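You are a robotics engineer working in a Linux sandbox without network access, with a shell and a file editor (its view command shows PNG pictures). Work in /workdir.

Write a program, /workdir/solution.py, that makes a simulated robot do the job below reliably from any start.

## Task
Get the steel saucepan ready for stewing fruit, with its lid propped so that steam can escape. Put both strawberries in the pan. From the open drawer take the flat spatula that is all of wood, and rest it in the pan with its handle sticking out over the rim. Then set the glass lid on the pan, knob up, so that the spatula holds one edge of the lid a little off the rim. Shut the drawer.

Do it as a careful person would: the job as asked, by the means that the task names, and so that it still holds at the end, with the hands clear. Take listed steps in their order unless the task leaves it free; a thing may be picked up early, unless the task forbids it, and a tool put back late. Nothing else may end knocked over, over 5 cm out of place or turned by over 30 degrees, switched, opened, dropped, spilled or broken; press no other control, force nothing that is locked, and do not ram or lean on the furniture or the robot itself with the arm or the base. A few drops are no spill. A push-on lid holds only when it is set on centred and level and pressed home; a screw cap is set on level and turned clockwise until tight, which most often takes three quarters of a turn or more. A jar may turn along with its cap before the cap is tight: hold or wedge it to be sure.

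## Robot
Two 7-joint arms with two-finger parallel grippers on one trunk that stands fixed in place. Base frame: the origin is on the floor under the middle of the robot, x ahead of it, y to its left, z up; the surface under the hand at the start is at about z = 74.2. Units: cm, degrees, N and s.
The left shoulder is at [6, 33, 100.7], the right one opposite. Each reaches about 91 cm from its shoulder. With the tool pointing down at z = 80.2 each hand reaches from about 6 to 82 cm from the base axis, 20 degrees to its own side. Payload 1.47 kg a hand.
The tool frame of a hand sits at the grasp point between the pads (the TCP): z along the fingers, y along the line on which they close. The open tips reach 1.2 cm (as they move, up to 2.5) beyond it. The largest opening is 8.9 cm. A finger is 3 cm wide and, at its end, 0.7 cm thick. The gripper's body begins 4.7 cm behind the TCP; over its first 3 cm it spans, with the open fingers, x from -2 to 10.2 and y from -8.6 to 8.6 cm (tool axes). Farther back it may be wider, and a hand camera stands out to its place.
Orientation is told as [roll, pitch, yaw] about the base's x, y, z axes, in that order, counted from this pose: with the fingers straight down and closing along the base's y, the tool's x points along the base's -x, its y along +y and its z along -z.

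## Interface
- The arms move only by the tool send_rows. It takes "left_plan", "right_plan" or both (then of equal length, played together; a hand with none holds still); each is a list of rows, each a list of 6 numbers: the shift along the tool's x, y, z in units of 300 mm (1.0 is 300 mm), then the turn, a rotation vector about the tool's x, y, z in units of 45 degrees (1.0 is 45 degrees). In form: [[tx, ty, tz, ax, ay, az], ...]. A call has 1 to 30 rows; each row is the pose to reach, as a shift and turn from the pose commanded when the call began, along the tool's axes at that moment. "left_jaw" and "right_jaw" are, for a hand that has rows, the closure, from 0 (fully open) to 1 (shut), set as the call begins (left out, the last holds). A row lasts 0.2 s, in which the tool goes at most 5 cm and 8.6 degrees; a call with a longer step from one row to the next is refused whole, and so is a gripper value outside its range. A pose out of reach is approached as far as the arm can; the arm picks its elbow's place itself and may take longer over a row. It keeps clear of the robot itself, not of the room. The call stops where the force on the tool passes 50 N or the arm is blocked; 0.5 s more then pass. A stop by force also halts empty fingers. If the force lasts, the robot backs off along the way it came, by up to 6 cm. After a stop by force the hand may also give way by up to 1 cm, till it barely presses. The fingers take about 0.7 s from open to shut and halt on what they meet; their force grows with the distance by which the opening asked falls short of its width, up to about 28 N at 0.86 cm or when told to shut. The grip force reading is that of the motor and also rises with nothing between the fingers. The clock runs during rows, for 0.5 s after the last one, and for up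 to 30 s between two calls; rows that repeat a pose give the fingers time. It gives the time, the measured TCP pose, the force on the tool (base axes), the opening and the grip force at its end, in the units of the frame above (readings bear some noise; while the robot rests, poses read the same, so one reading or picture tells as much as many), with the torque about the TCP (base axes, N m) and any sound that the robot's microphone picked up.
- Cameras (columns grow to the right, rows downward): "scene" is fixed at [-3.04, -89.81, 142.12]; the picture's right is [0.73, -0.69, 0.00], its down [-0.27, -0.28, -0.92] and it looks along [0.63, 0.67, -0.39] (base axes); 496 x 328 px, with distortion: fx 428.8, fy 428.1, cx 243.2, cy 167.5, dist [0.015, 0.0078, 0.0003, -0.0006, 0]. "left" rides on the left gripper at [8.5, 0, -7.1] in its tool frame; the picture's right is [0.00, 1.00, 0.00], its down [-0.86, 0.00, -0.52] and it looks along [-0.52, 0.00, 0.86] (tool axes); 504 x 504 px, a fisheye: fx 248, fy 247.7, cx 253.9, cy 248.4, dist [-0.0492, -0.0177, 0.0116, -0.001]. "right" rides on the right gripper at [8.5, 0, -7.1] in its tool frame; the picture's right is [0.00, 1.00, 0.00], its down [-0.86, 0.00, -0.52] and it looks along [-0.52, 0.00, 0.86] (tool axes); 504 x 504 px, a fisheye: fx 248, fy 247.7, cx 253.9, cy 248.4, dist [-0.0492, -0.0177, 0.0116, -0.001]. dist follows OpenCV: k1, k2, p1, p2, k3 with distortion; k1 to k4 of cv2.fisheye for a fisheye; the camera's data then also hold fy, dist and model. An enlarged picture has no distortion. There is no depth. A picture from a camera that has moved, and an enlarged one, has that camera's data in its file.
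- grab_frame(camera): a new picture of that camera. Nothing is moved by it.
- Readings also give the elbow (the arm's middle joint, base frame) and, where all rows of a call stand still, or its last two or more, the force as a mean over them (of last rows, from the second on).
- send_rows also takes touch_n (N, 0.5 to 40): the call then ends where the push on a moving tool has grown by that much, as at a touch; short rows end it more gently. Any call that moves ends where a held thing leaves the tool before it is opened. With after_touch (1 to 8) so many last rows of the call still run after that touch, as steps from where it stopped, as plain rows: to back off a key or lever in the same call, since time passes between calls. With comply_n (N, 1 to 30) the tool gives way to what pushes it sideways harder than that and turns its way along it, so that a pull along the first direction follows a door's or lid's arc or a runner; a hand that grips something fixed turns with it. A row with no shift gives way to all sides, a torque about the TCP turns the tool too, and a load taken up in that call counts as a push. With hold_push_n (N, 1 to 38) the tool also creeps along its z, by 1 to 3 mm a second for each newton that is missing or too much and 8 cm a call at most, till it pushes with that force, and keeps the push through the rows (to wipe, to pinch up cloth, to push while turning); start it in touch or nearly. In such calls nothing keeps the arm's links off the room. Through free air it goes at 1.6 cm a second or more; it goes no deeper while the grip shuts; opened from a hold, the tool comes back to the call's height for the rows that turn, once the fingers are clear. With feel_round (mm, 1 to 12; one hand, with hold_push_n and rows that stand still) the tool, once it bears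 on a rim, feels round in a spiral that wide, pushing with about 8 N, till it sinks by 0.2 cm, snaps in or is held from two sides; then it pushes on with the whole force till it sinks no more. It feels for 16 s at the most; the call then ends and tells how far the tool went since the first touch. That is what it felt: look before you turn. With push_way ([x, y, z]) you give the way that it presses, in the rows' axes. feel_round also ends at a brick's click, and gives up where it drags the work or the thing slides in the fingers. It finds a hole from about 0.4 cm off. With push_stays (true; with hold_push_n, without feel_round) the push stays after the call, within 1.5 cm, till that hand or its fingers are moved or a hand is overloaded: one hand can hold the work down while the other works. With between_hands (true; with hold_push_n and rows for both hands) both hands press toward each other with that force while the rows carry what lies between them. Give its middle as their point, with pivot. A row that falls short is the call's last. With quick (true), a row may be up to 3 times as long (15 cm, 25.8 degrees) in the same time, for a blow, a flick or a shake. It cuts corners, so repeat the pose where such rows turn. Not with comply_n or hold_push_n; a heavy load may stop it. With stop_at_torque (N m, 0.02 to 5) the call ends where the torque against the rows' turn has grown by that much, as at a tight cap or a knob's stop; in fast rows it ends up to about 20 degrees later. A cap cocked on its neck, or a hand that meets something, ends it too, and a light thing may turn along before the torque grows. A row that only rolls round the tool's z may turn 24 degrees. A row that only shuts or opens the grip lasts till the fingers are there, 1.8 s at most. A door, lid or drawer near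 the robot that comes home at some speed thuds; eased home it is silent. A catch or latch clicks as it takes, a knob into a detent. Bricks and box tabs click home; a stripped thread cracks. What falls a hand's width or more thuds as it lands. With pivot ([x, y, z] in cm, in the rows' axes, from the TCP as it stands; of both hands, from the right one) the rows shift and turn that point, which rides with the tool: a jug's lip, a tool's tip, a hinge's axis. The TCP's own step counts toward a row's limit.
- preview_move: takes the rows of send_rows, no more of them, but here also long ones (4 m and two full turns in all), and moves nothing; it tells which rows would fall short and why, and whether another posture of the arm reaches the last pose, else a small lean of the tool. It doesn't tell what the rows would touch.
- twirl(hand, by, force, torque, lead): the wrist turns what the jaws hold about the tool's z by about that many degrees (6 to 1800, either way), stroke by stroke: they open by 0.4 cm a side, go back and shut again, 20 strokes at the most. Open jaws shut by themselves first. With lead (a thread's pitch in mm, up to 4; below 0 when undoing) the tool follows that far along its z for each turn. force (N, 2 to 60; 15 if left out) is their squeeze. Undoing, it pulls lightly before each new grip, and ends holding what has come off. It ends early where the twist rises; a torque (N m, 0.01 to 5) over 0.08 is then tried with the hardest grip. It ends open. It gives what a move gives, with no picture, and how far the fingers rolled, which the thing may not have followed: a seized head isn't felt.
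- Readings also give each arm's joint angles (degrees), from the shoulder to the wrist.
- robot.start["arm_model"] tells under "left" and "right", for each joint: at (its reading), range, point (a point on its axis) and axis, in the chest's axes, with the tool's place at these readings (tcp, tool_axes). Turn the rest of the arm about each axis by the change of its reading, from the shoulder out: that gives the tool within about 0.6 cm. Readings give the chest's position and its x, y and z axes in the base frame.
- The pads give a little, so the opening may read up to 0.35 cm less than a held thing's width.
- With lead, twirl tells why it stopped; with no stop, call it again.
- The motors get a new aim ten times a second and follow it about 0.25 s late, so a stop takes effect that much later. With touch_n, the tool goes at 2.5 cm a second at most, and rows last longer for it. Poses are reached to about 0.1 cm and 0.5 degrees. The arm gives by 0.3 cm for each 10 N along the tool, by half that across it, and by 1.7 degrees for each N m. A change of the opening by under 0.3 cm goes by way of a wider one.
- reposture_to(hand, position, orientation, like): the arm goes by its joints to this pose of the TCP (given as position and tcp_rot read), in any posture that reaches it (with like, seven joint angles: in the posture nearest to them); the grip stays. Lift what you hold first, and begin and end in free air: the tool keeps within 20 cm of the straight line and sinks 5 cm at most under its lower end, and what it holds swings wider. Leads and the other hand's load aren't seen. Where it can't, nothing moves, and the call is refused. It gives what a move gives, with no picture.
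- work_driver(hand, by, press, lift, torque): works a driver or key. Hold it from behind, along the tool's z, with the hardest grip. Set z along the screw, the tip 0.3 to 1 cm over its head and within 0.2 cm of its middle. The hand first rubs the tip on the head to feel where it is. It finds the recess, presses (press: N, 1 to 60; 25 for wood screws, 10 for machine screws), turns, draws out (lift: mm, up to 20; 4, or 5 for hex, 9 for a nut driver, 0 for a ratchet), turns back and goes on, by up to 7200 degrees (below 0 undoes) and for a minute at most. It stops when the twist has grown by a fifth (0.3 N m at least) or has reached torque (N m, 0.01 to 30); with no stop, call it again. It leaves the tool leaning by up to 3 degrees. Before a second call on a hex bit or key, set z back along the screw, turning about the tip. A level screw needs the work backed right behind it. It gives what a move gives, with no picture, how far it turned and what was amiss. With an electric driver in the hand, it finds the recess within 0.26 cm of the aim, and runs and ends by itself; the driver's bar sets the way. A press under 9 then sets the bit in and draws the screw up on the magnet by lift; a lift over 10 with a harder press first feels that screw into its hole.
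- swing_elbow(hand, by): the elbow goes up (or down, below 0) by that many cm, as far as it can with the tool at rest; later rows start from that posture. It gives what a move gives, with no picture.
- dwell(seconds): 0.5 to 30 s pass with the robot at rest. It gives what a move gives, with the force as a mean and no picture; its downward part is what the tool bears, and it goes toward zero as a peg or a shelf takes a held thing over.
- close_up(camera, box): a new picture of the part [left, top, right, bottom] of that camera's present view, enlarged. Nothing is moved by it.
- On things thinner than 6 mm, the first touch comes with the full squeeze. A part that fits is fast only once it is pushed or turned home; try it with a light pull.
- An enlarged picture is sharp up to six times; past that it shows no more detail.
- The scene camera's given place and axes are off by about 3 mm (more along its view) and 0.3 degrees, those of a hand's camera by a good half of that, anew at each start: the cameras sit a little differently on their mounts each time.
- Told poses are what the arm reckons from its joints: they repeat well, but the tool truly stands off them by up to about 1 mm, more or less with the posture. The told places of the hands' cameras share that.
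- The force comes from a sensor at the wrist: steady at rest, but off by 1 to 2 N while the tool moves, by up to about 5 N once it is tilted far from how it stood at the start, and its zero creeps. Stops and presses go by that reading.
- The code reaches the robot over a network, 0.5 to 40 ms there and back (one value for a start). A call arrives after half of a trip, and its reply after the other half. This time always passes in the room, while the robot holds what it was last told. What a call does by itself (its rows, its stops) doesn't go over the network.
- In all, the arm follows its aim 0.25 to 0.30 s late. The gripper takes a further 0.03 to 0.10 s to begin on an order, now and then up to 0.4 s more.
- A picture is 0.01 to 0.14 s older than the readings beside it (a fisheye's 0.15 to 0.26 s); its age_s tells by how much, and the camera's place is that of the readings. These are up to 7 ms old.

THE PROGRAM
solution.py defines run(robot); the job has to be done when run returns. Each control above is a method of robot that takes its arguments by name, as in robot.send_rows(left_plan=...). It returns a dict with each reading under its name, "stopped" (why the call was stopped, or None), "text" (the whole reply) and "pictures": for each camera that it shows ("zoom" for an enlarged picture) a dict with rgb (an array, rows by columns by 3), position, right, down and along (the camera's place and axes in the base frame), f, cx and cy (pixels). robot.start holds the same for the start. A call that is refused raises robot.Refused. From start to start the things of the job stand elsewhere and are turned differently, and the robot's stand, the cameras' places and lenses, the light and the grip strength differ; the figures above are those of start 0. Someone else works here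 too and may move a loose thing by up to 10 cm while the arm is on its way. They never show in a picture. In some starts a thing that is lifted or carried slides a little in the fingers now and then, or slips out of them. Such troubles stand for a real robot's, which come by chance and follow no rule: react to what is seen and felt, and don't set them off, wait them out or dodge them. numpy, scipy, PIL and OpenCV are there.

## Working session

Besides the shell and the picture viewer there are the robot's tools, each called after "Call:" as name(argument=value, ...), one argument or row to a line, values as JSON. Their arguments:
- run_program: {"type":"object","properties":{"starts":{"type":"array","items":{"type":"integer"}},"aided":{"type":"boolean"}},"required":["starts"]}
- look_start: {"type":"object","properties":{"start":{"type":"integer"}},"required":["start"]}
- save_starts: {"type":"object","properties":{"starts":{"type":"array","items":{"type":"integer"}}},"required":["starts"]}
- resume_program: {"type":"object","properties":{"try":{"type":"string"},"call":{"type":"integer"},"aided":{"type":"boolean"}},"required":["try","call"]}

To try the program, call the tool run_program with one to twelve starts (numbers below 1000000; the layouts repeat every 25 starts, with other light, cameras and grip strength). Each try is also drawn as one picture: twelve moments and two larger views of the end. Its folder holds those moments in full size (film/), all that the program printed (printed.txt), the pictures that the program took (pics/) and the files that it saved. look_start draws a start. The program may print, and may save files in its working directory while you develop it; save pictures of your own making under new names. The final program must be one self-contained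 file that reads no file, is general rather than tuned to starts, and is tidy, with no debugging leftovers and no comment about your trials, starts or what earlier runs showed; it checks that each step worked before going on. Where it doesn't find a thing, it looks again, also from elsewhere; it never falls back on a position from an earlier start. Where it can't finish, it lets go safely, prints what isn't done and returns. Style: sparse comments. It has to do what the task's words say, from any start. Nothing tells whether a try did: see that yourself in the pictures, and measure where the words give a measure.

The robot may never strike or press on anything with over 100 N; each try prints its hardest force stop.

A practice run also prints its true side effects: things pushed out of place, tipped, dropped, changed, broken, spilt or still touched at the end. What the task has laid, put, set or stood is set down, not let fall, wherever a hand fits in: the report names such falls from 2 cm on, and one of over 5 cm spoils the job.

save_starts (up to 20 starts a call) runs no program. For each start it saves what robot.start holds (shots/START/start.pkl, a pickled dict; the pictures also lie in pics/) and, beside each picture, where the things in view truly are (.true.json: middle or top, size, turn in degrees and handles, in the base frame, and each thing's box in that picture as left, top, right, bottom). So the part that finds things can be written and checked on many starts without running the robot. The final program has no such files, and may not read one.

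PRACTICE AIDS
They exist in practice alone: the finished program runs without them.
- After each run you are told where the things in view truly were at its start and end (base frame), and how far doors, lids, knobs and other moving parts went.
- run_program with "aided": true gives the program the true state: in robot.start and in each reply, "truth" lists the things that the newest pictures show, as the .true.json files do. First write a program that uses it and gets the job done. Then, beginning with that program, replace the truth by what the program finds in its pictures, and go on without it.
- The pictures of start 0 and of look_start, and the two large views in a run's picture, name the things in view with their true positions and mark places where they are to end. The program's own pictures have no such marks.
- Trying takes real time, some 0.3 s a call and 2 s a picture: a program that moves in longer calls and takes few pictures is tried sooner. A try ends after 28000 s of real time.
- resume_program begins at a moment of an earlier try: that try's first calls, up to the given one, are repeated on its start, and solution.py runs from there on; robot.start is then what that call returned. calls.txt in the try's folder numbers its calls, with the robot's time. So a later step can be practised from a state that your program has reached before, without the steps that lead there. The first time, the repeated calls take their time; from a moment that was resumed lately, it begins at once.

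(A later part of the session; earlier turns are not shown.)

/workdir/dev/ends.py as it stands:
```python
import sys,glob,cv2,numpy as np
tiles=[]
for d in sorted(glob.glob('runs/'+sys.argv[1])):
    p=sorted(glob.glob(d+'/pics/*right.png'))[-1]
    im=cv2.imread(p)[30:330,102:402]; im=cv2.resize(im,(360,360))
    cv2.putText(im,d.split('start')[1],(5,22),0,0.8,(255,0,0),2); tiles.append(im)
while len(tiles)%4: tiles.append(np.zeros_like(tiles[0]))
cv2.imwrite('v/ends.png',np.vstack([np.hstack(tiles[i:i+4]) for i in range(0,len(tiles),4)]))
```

Call:
run_program(
  starts=[100,101,102,103,104,105,106,107,108,109,110,111],
)

```text
start 100: the program ran to its end; ended at 356 s after 285 calls; force stops 0; side effects: none; picture: runs/049_start100/film.png
truly, at the start (base frame, cm): strawberry middle [70.4, 26.3, 92.6], turned -108.0 degrees; saucepan middle [68.0, -6.7, 95.9], turned -88.0 degrees; strawberry middle [67.6, 32.4, 92.3], turned -5.0 degrees; wooden spatula middle [39.8, -20.7, 74.8], turned -3.0 degrees; centre top drawer middle [40.7, 4.3, 76.5], slid to 30.0 (shut 0.0, open 46.0); saucepan lid middle [62.9, -45.9, 93.9], turned 34.0 degrees
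truly, at the end (base frame, cm): strawberry middle [72.2, -1.9, 93.2], turned 145.0 degrees; saucepan middle [68.0, -6.7, 95.9], turned -88.0 degrees; strawberry middle [67.2, 2.0, 92.8], turned -22.0 degrees; wooden spatula middle [63.3, -0.8, 99.0], turned 30.0 degrees; centre top drawer middle [70.7, 4.3, 76.5], slid to -0.0 (shut 0.0, open 46.0); saucepan lid middle [68.1, 1.9, 103.3], turned 74.0 degrees
truly, parts that move: centre top drawer slides from 0 (shut) to 460 (open) mm: 300 at the start, -0 to 300 on the way, -0 at the end; kitchen scale tare button slides from 0 (shut) to 2 (open) mm: -0 at the start, -0 to -0 on the way, -0 at the end; blender speed dial turns from 0 (shut) to 120 (open) degrees: 0 at the start, 0 to 0 on the way, 0 at the end; portable cooktop heat dial turns from 210 (shut) to 0 (open) degrees: 210 at the start, 210 to 210 on the way, 210 at the end; toaster cancel button slides from 0 (shut) to 2 (open) mm: -0 at the start, -0 to -0 on the way, -0 at the end; toaster browning dial turns from 0 (shut) to 250 (open) degrees: 100 at the start, 100 to 100 on the way, 100 at the end; wide top drawer slides from 0 (shut) to 460 (open) mm: 0 at the start, 0 to 0 on the way, 0 at the end; toaster lever slides from 0 (shut) to 76 (open) mm: -0 at the start, -0 to -0 on the way, -0 at the end
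rest_spatula: the right hand lost what it held
prop_lid: the right hand lost what it held
Done.

start 101: the program ran to its end; ended at 289 s after 217 calls; force stops 0; side effects: none; picture: runs/049_start101/film.png
truly, at the start (base frame, cm): strawberry middle [57.8, 30.7, 92.6], turned -46.0 degrees; saucepan middle [64.3, 3.2, 95.9], turned -15.0 degrees; strawberry middle [52.0, 62.9, 92.3], turned -1.0 degrees; wooden spatula middle [44.0, -22.0, 74.8], turned 0.0 degrees; centre top drawer middle [40.7, 4.3, 76.5], slid to 30.0 (shut 0.0, open 46.0); saucepan lid middle [62.8, -37.5, 93.9], turned 5.0 degrees
truly, at the end (base frame, cm): strawberry middle [54.9, 6.0, 93.1], turned -29.0 degrees; saucepan middle [64.3, 3.2, 95.9], turned -15.0 degrees; strawberry middle [58.5, 4.0, 92.8], turned -52.0 degrees; wooden spatula middle [53.2, 1.1, 98.9], turned 51.0 degrees; centre top drawer middle [70.7, 4.3, 76.5], slid to -0.0 (shut 0.0, open 46.0); saucepan lid middle [56.3, 5.5, 103.4], turned 46.0 degrees
truly, parts that move: centre top drawer slides from 0 (shut) to 460 (open) mm: 300 at the start, -0 to 300 on the way, -0 at the end; kitchen scale tare button slides from 0 (shut) to 2 (open) mm: -0 at the start, -0 to -0 on the way, -0 at the end; blender speed dial turns from 0 (shut) to 120 (open) degrees: 0 at the start, 0 to 0 on the way, 0 at the end; portable cooktop heat dial turns from 210 (shut) to 0 (open) degrees: 210 at the start, 210 to 210 on the way, 210 at the end; left top drawer slides from 0 (shut) to 460 (open) mm: 0 at the start, 0 to 0 on the way, 0 at the end; middle drawer slides from 0 (shut) to 460 (open) mm: 0 at the start, 0 to 0 on the way, 0 at the end
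Done.

start 102: the program ran to its end; ended at 280 s after 207 calls; force stops 0; side effects: none; picture: runs/049_start102/film.png
truly, at the start (base frame, cm): strawberry middle [52.5, 40.0, 92.6], turned -65.0 degrees; saucepan middle [61.4, 5.1, 95.9], turned -64.0 degrees; strawberry middle [70.5, 62.2, 92.3], turned -69.0 degrees; wooden spatula middle [44.0, -17.0, 74.8], turned 0.0 degrees; centre top drawer middle [40.7, 9.3, 76.5], slid to 30.0 (shut 0.0, open 46.0); saucepan lid middle [67.7, -34.0, 93.9], turned -1.0 degrees
truly, at the end (base frame, cm): saucepan middle [61.4, 5.1, 95.9], turned -64.0 degrees; strawberry middle [60.1, 11.5, 92.8], turned 161.0 degrees; wooden spatula middle [54.4, 8.7, 99.0], turned 50.0 degrees; centre top drawer middle [70.7, 9.3, 76.5], slid to -0.0 (shut 0.0, open 46.0); saucepan lid middle [57.9, 12.9, 103.3], turned 41.0 degrees
truly, parts that move: centre top drawer slides from 0 (shut) to 460 (open) mm: 300 at the start, -0 to 300 on the way, -0 at the end; kitchen scale tare button slides from 0 (shut) to 2 (open) mm: -0 at the start, -0 to -0 on the way, -0 at the end; portable cooktop heat dial turns from 210 (shut) to 0 (open) degrees: 210 at the start, 210 to 210 on the way, 210 at the end; blender speed dial turns from 0 (shut) to 120 (open) degrees: 0 at the start, 0 to 0 on the way, 0 at the end; left top drawer slides from 0 (shut) to 460 (open) mm: 0 at the start, 0 to 0 on the way, 0 at the end; dial turns from 0 (shut) to 355 (open) degrees: 0 at the start, 0 to 0 on the way, 0 at the end; middle drawer slides from 0 (shut) to 460 (open) mm: 0 at the start, 0 to 0 on the way, 0 at the end; toaster lever slides from 0 (shut) to 76 (open) mm: -0 at the start, -0 to -0 on the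 way, -0 at the end
Done.

start 103: the program ran to its end; ended at 311 s after 243 calls; force stops 0; side effects: none; picture: runs/049_start103/film.png
truly, at the start (base frame, cm): strawberry middle [69.8, 35.5, 92.6], turned -127.0 degrees; saucepan middle [68.1, 9.3, 95.9], turned -8.0 degrees; strawberry middle [75.7, 46.2, 92.3], turned -112.0 degrees; wooden spatula middle [49.0, -12.0, 74.8], turned 0.0 degrees; centre top drawer middle [45.7, 14.3, 76.5], slid to 30.0 (shut 0.0, open 46.0); saucepan lid middle [62.3, -43.4, 93.9], turned -17.0 degrees
truly, at the end (base frame, cm): strawberry middle [60.6, 10.5, 92.6], turned 152.0 degrees; saucepan middle [68.2, 9.3, 95.9], turned -8.0 degrees; strawberry middle [61.8, 6.9, 92.8], turned 118.0 degrees; wooden spatula middle [56.1, 7.0, 99.0], turned 40.0 degrees; centre top drawer middle [75.7, 14.3, 76.5], slid to -0.0 (shut 0.0, open 46.0); saucepan lid middle [60.2, 10.6, 103.3], turned 32.0 degrees
truly, parts that move: centre top drawer slides from 0 (shut) to 460 (open) mm: 300 at the start, -0 to 300 on the way, -0 at the end; blender speed dial turns from 0 (shut) to 120 (open) degrees: 0 at the start, 0 to 0 on the way, 0 at the end; kitchen scale tare button slides from 0 (shut) to 2 (open) mm: -0 at the start, -0 to -0 on the way, -0 at the end; portable cooktop heat dial turns from 210 (shut) to 0 (open) degrees: 210 at the start, 210 to 210 on the way, 210 at the end; dial turns from 0 (shut) to 355 (open) degrees: 0 at the start, 0 to 0 on the way, 0 at the end; toaster browning dial turns from 0 (shut) to 250 (open) degrees: 100 at the start, 100 to 100 on the way, 100 at the end; wide top drawer slides from 0 (shut) to 460 (open) mm: 0 at the start, 0 to 0 on the way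, 0 at the end
Done.

start 104: the program ran to its end; ended at 339 s after 256 calls; force stops 0; side effects: none; picture: runs/049_start104/film.png
truly, at the start (base frame, cm): strawberry middle [75.0, 27.3, 92.6], turned 21.0 degrees; saucepan middle [68.0, -3.1, 95.9], turned -90.0 degrees; strawberry middle [59.5, 59.7, 92.3], turned -3.0 degrees; wooden spatula middle [53.3, -34.5, 74.8], turned 3.0 degrees; centre top drawer middle [45.7, -5.7, 76.5], slid to 30.0 (shut 0.0, open 46.0); saucepan lid middle [65.7, -43.4, 93.9], turned 60.0 degrees
truly, at the end (base frame, cm): strawberry middle [69.5, 3.3, 93.0], turned -51.0 degrees; saucepan middle [68.0, -3.1, 95.9], turned -90.0 degrees; strawberry middle [66.6, 6.1, 92.8], turned -29.0 degrees; wooden spatula middle [63.4, 2.9, 99.0], turned 29.0 degrees; centre top drawer middle [75.7, -5.7, 76.5], slid to -0.0 (shut 0.0, open 46.0); saucepan lid middle [68.3, 5.5, 103.3], turned 101.0 degrees
truly, parts that move: centre top drawer slides from 0 (shut) to 460 (open) mm: 300 at the start, -0 to 300 on the way, -0 at the end; kitchen scale tare button slides from 0 (shut) to 2 (open) mm: -0 at the start, -0 to -0 on the way, -0 at the end; left top drawer slides from 0 (shut) to 460 (open) mm: 0 at the start, 0 to 0 on the way, 0 at the end; portable cooktop heat dial turns from 210 (shut) to 0 (open) degrees: 210 at the start, 210 to 210 on the way, 210 at the end; blender speed dial turns from 0 (shut) to 120 (open) degrees: 0 at the start, 0 to 0 on the way, 0 at the end; dial turns from 0 (shut) to 355 (open) degrees: 0 at the start, 0 to 0 on the way, 0 at the end; middle drawer slides from 0 (shut) to 460 (open) mm: 0 at the start, 0 to 0 on the way, 0 at the end; toaster cancel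 button slides from 0 (shut) to 2 (open) mm: -0 at the start, -0 to -0 on the way, -0 at the end
Done.

start 105: the program ran to its end; ended at 334 s after 242 calls; force stops 0; side effects: none; picture: runs/049_start105/film.png
truly, at the start (base frame, cm): strawberry middle [71.9, 45.9, 92.6], turned -41.0 degrees; saucepan middle [66.0, 9.0, 95.9], turned -174.0 degrees; strawberry middle [67.5, 22.5, 92.3], turned -179.0 degrees; wooden spatula middle [51.3, -22.9, 74.8], turned 9.0 degrees; centre top drawer middle [45.7, 4.3, 76.5], slid to 30.0 (shut 0.0, open 46.0); saucepan lid middle [63.5, -44.0, 93.9], turned -129.0 degrees
truly, at the end (base frame, cm): strawberry middle [77.3, 6.5, 92.6], turned -57.0 degrees; saucepan middle [66.0, 9.0, 95.9], turned -174.0 degrees; strawberry middle [75.7, 9.4, 92.8], turned 165.0 degrees; wooden spatula middle [70.4, 6.4, 99.0], turned 40.0 degrees; centre top drawer middle [75.7, 4.3, 76.5], slid to -0.0 (shut 0.0, open 46.0); saucepan lid middle [74.7, 9.9, 103.4], turned -86.0 degrees
truly, parts that move: centre top drawer slides from 0 (shut) to 460 (open) mm: 300 at the start, -0 to 300 on the way, -0 at the end; portable cooktop heat dial turns from 210 (shut) to 0 (open) degrees: 210 at the start, 210 to 210 on the way, 210 at the end; kitchen scale tare button slides from 0 (shut) to 2 (open) mm: -0 at the start, -0 to -0 on the way, -0 at the end; blender speed dial turns from 0 (shut) to 120 (open) degrees: 0 at the start, 0 to 0 on the way, 0 at the end; dial turns from 0 (shut) to 355 (open) degrees: 0 at the start, 0 to 0 on the way, 0 at the end; toaster cancel button slides from 0 (shut) to 2 (open) mm: -0 at the start, -0 to -0 on the way, -0 at the end; toaster browning dial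 turns from 0 (shut) to 250 (open) degrees: 100 at the start, 100 to 100 on the way, 100 at the end
Done.

start 106: the program ran to its end; ended at 459 s after 347 calls; force stops 0; side effects: none; picture: runs/049_start106/film.png
truly, at the start (base frame, cm): strawberry middle [68.9, 22.0, 92.6], turned 124.0 degrees; saucepan middle [69.6, -0.1, 95.9], turned 161.0 degrees; strawberry middle [80.9, 47.6, 92.3], turned 109.0 degrees; wooden spatula middle [49.0, -32.0, 74.8], turned 0.0 degrees; centre top drawer middle [45.7, -5.7, 76.5], slid to 30.0 (shut 0.0, open 46.0); saucepan lid middle [65.6, -37.8, 93.9], turned -118.0 degrees; whisk middle [49.0, 15.0, 76.9], turned 0.0 degrees
truly, at the end (base frame, cm): strawberry middle [82.2, -6.7, 93.2], turned 140.0 degrees; saucepan middle [69.6, -0.1, 95.9], turned 161.0 degrees; strawberry middle [81.5, -1.6, 92.8], turned 20.0 degrees; wooden spatula middle [75.7, -7.6, 98.9], turned 71.0 degrees; centre top drawer middle [75.7, -5.7, 76.5], slid to -0.0 (shut 0.0, open 46.0); saucepan lid middle [77.5, -2.4, 103.3], turned -90.0 degrees
truly, parts that move: centre top drawer slides from 0 (shut) to 460 (open) mm: 300 at the start, -0 to 300 on the way, -0 at the end; kitchen scale tare button slides from 0 (shut) to 2 (open) mm: -0 at the start, -0 to -0 on the way, -0 at the end; blender speed dial turns from 0 (shut) to 120 (open) degrees: 0 at the start, 0 to 0 on the way, 0 at the end; portable cooktop heat dial turns from 210 (shut) to 0 (open) degrees: 210 at the start, 210 to 210 on the way, 210 at the end; dial turns from 0 (shut) to 355 (open) degrees: 0 at the start, 0 to 0 on the way, 0 at the end; middle drawer slides from 0 (shut) to 460 (open) mm: 0 at the start, 0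 to 0 on the way, 0 at the end
rest_spatula: the right hand lost what it held
Done.

start 107: the program ran to its end; ended at 418 s after 343 calls; force stops 0; side effects: none; picture: runs/049_start107/film.png
truly, at the start (base frame, cm): strawberry middle [75.9, 60.2, 92.6], turned -7.0 degrees; saucepan middle [60.2, 16.9, 95.9], turned 104.0 degrees; strawberry middle [72.3, 54.4, 92.3], turned -19.0 degrees; wooden spatula middle [44.0, -17.0, 74.8], turned 0.0 degrees; centre top drawer middle [40.7, 9.3, 76.5], slid to 30.0 (shut 0.0, open 46.0); saucepan lid middle [61.5, -32.4, 93.9], turned -27.0 degrees
truly, at the end (base frame, cm): strawberry middle [63.6, 7.3, 93.1], turned -65.0 degrees; saucepan middle [60.3, 16.9, 95.9], turned 104.0 degrees; strawberry middle [60.8, 9.8, 92.8], turned -45.0 degrees; wooden spatula middle [58.1, 5.8, 99.0], turned 40.0 degrees; centre top drawer middle [70.7, 9.3, 76.5], slid to 0.0 (shut 0.0, open 46.0); saucepan lid middle [62.6, 9.0, 103.3], turned 9.0 degrees
truly, parts that move: centre top drawer slides from 0 (shut) to 460 (open) mm: 300 at the start, -0 to 300 on the way, 0 at the end; kitchen scale tare button slides from 0 (shut) to 2 (open) mm: -0 at the start, -0 to -0 on the way, -0 at the end; blender speed dial turns from 0 (shut) to 120 (open) degrees: 0 at the start, 0 to 0 on the way, 0 at the end; dial turns from 0 (shut) to 355 (open) degrees: 0 at the start, 0 to 0 on the way, 0 at the end; left top drawer slides from 0 (shut) to 460 (open) mm: 0 at the start, 0 to 0 on the way, 0 at the end; portable cooktop heat dial turns from 210 (shut) to 0 (open) degrees: 210 at the start, 210 to 210 on the way, 210 at the end; middle drawer slides from 0 (shut) to 460 (open) mm: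 0 at the start, 0 to 0 on the way, 0 at the end; wide top drawer slides from 0 (shut) to 460 (open) mm: 0 at the start, 0 to 0 on the way, 0 at the end
rest_spatula: the right hand lost what it held
rest_spatula: the right hand lost what it held
rest_spatula: the right hand lost what it held
Done.

start 108: the program ran to its end; ended at 332 s after 237 calls; force stops 0; side effects: none; picture: runs/049_start108/film.png
truly, at the start (base frame, cm): strawberry middle [57.9, 61.2, 92.6], turned -14.0 degrees; saucepan middle [65.6, 10.5, 95.9], turned -113.0 degrees; strawberry middle [51.3, 45.0, 92.3], turned -168.0 degrees; wooden spatula middle [40.8, -17.9, 74.8], turned 7.0 degrees; centre top drawer middle [40.7, 9.3, 76.5], slid to 30.0 (shut 0.0, open 46.0); saucepan lid middle [59.9, -27.6, 93.9], turned 150.0 degrees
truly, at the end (base frame, cm): strawberry middle [70.9, 16.4, 93.1], turned -41.0 degrees; saucepan middle [65.6, 10.5, 95.9], turned -113.0 degrees; strawberry middle [67.9, 18.3, 92.8], turned 157.0 degrees; wooden spatula middle [65.1, 14.6, 99.0], turned 40.0 degrees; centre top drawer middle [70.7, 9.3, 76.5], slid to -0.0 (shut 0.0, open 46.0); saucepan lid middle [69.2, 18.4, 103.3], turned -177.0 degrees
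truly, parts that move: centre top drawer slides from 0 (shut) to 460 (open) mm: 300 at the start, -0 to 300 on the way, -0 at the end; kitchen scale tare button slides from 0 (shut) to 2 (open) mm: -0 at the start, -0 to -0 on the way, -0 at the end; portable cooktop heat dial turns from 210 (shut) to 0 (open) degrees: 210 at the start, 210 to 210 on the way, 210 at the end; blender speed dial turns from 0 (shut) to 120 (open) degrees: 0 at the start, 0 to 0 on the way, 0 at the end; middle drawer slides from 0 (shut) to 460 (open) mm: 0 at the start, 0 to 0 on the way, 0 at the end; left top drawer slides from 0 (shut) to 460 (open) mm: 0 at the start, 0 to 0 on the way, 0 at the end; wide top drawer slides from 0 (shut) to 460 (open) mm: 0 at the start, 0 to 0 on the way, 0 at the end; toaster browning dial turns from 0 (shut) to 250 (open) degrees: 100 at the start, 100 to 100 on the way, 100 at the end
Done.

start 109: the program ran to its end; ended at 417 s after 313 calls; force stops 0; side effects: none; picture: runs/049_start109/film.png
truly, at the start (base frame, cm): strawberry middle [65.6, 11.5, 92.6], turned -71.0 degrees; saucepan middle [82.0, -0.9, 95.9], turned 86.0 degrees; strawberry middle [72.0, 34.7, 92.3], turned -158.0 degrees; wooden spatula middle [59.0, -22.0, 74.8], turned 0.0 degrees; centre top drawer middle [55.7, 4.3, 76.5], slid to 30.0 (shut 0.0, open 46.0); saucepan lid middle [78.5, -35.3, 93.9], turned 151.0 degrees
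truly, at the end (base frame, cm): strawberry middle [84.1, -8.2, 92.6], turned -142.0 degrees; saucepan middle [82.0, -0.9, 95.9], turned 86.0 degrees; strawberry middle [80.7, -10.3, 92.8], turned -176.0 degrees; wooden spatula middle [76.2, -8.2, 99.2], turned -10.0 degrees; centre top drawer middle [85.7, 4.3, 76.5], slid to -0.0 (shut 0.0, open 46.0); saucepan lid middle [81.7, -9.6, 103.4], turned 171.0 degrees
truly, parts that move: centre top drawer slides from 0 (shut) to 460 (open) mm: 300 at the start, -0 to 300 on the way, -0 at the end; portable cooktop heat dial turns from 210 (shut) to 0 (open) degrees: 210 at the start, 210 to 210 on the way, 210 at the end; kitchen scale tare button slides from 0 (shut) to 2 (open) mm: -0 at the start, -0 to -0 on the way, -0 at the end; wide top drawer slides from 0 (shut) to 460 (open) mm: 0 at the start, 0 to 0 on the way, 0 at the end; toaster cancel button slides from 0 (shut) to 2 (open) mm: -0 at the start, -0 to -0 on the way, -0 at the end; toaster browning dial turns from 0 (shut) to 250 (open) degrees: 100 at the start, 100 to 100 on the way, 100 at the end
Done.

start 110: the program ran to its end; ended at 330 s after 247 calls; force stops 0; side effects: none; picture: runs/049_start110/film.png
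truly, at the start (base frame, cm): strawberry middle [69.6, 55.7, 92.6], turned 134.0 degrees; saucepan middle [67.5, 10.4, 95.9], turned -107.0 degrees; strawberry middle [59.6, 54.3, 92.3], turned -85.0 degrees; wooden spatula middle [49.0, -22.0, 74.8], turned 0.0 degrees; centre top drawer middle [45.7, 4.3, 76.5], slid to 30.0 (shut 0.0, open 46.0); saucepan lid middle [69.6, -29.2, 93.9], turned -73.0 degrees
truly, at the end (base frame, cm): strawberry middle [72.4, 16.3, 93.1], turned 130.0 degrees; saucepan middle [67.5, 10.4, 95.9], turned -107.0 degrees; strawberry middle [69.0, 18.6, 92.8], turned 172.0 degrees; wooden spatula middle [66.0, 15.1, 99.0], turned 40.0 degrees; centre top drawer middle [75.7, 4.3, 76.5], slid to -0.0 (shut 0.0, open 46.0); saucepan lid middle [69.8, 18.6, 103.4], turned -39.0 degrees
truly, parts that move: centre top drawer slides from 0 (shut) to 460 (open) mm: 300 at the start, -0 to 300 on the way, -0 at the end; kitchen scale tare button slides from 0 (shut) to 2 (open) mm: -0 at the start, -0 to -0 on the way, -0 at the end; left top drawer slides from 0 (shut) to 460 (open) mm: 0 at the start, 0 to 0 on the way, 0 at the end; portable cooktop heat dial turns from 210 (shut) to 0 (open) degrees: 210 at the start, 210 to 210 on the way, 210 at the end; blender speed dial turns from 0 (shut) to 120 (open) degrees: 0 at the start, 0 to 0 on the way, 0 at the end; toaster cancel button slides from 0 (shut) to 2 (open) mm: -0 at the start, -0 to -0 on the way, -0 at the end; middle drawer slides from 0 (shut) to 460 (open) mm: 0 at the start, 0 to 0 on the way, 0 at the end
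Done.

start 111: the program ran to its end; ended at 322 s after 245 calls; force stops 0; side effects: none; picture: runs/049_start111/film.png
truly, at the start (base frame, cm): strawberry middle [57.3, 36.9, 92.6], turned 61.0 degrees; saucepan middle [64.7, 4.1, 95.9], turned -163.0 degrees; strawberry middle [70.1, 47.6, 92.3], turned 18.0 degrees; wooden spatula middle [44.0, -22.0, 74.8], turned 0.0 degrees; centre top drawer middle [40.7, 4.3, 76.5], slid to 30.0 (shut 0.0, open 46.0); saucepan lid middle [56.9, -45.3, 93.9], turned 116.0 degrees
truly, at the end (base frame, cm): strawberry middle [72.7, 7.0, 92.6], turned -31.0 degrees; saucepan middle [64.8, 4.1, 95.9], turned -163.0 degrees; strawberry middle [75.1, 3.6, 92.8], turned -45.0 degrees; wooden spatula middle [69.0, 2.9, 99.1], turned 50.0 degrees; centre top drawer middle [70.7, 4.3, 76.5], slid to -0.0 (shut 0.0, open 46.0); saucepan lid middle [72.8, 7.0, 103.3], turned 161.0 degrees
truly, parts that move: centre top drawer slides from 0 (shut) to 460 (open) mm: 300 at the start, -0 to 300 on the way, -0 at the end; kitchen scale tare button slides from 0 (shut) to 2 (open) mm: -0 at the start, -0 to -0 on the way, -0 at the end; blender speed dial turns from 0 (shut) to 120 (open) degrees: 0 at the start, 0 to 0 on the way, 0 at the end; portable cooktop heat dial turns from 210 (shut) to 0 (open) degrees: 210 at the start, 210 to 210 on the way, 210 at the end; middle drawer slides from 0 (shut) to 460 (open) mm: 0 at the start, 0 to 0 on the way, 0 at the end; dial turns from 0 (shut) to 355 (open) degrees: 0 at the start, 0 to 0 on the way, 0 at the end; left top drawer slides from 0 (shut) to 460 (open) mm: 0 at the start, 0 to 0 on the way, 0 at the end; toaster cancel button slides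 from 0 (shut) to 2 (open) mm: -0 at the start, -0 to -0 on the way, -0 at the end
Done.
```

```bash
cd /workdir; python dev/ends.py '049*'; ls runs/049_start100 runs/049_start100/film
```

```text
runs/049_start100:
calls.txt
film
film.png
pics
printed.txt
solution.py

runs/049_start100/film:
00_0s.png
01_26s.png
02_44s.png
03_65s.png
04_87s.png
05_105s.png
06_134s.png
07_163s.png
08_205s.png
09_257s.png
10_300s.png
11_356s.png
```

View /workdir/v/ends.png

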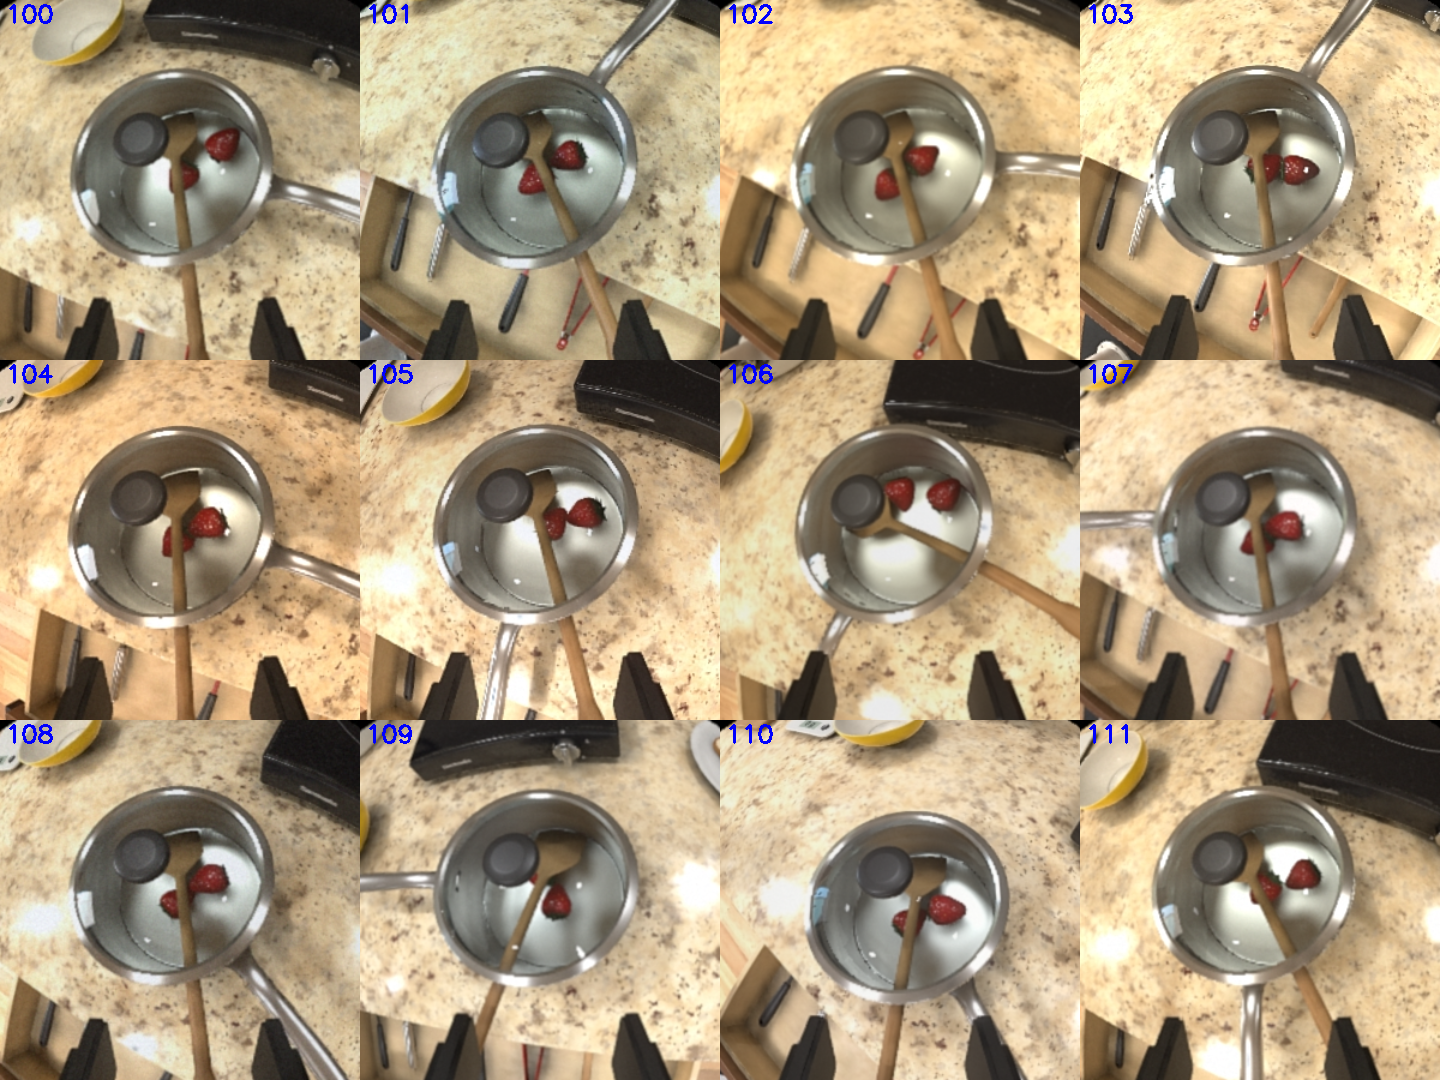

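View /workdir/runs/049_start107/film.png

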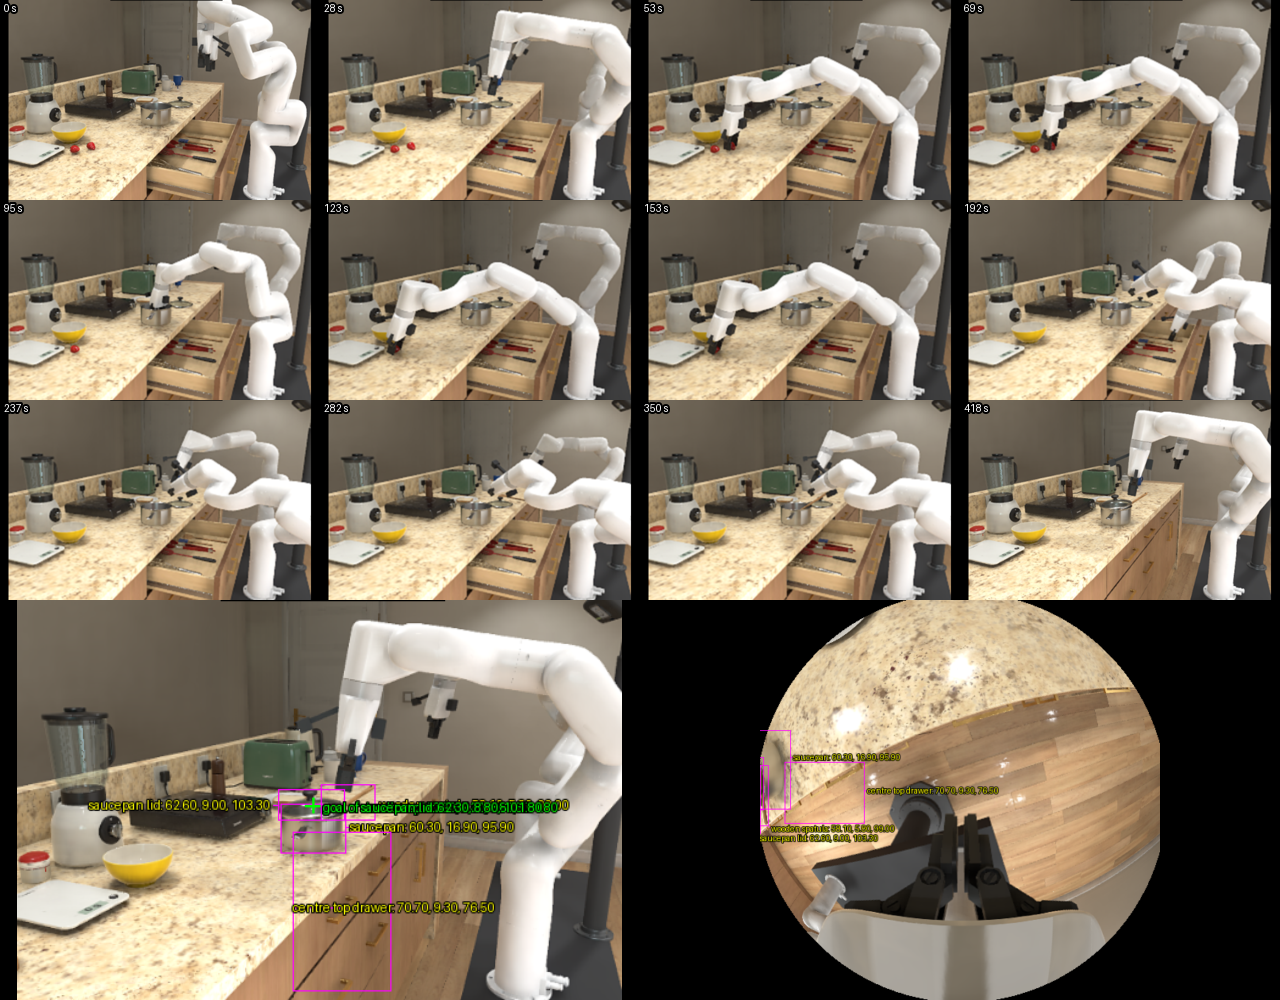

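```bash
cd /workdir; head -5 runs/049_start107/calls.txt; grep -n -i "left the\|stop" runs/049_start107/calls.txt | head -40; cat dev/tr.sh; cat dev/build.sh
```

```text
1 1.0 s dwell
2 1.0 s grab_frame
3 2.1 s dwell
4 2.1 s grab_frame
5 3.7 s send_rows
#!/bin/bash
# usage: tr.sh run first last  (compact)
awk -v a=$2 -v b=$3 '/^[0-9]/{n=$1} n>=a&&n<=b' runs/$1/trace.txt | grep -v 'felt_squeeze\|round_thing\|grab_frame' | grep -v 'pinch/grip.* 0\.[012] j' | sed -E 's/ j \[[^]]*\]//; s/; the commanded pose.*//; s/stopped in row ([0-9]+) \((left|right) hand\):/STOP\1/; s/the force on the tool changed by as much as was asked/touch/; s/the held thing left the tool/left-tool/; s/, /,/g; s/^ +/  /; s#/travel/move#/T#; s#/look_at##; s#(t[0-9]+) [^ ]*/([^ /]*/[^ /]*) #\1 \2 #; s/(\.[0-9])[0-9],/\1,/g; s/(\.[0-9])[0-9]\]/\1]/g; s/\] \[(-?[0-9]+)\.[0-9],(-?[0-9]+)\.[0-9],(-?[0-9]+)\.[0-9]\] F/] \1,\2,\3 F/; s/F \[-?[01]\.[0-9],-?[01]\.[0-9],-?[01]\.[0-9]\] //; s/strawberry/sb/; s/wooden spatula5.7/spat/; s/saucepan lid18.0/lid/' | cut -c1-${4:-190}
#!/bin/bash
cd /workdir; cat src/a_geom.py src/b_vision.py src/c_arm.py src/d_plan.py src/e_job.py dev/trace.py > solution.py; python -c "import solution"
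```

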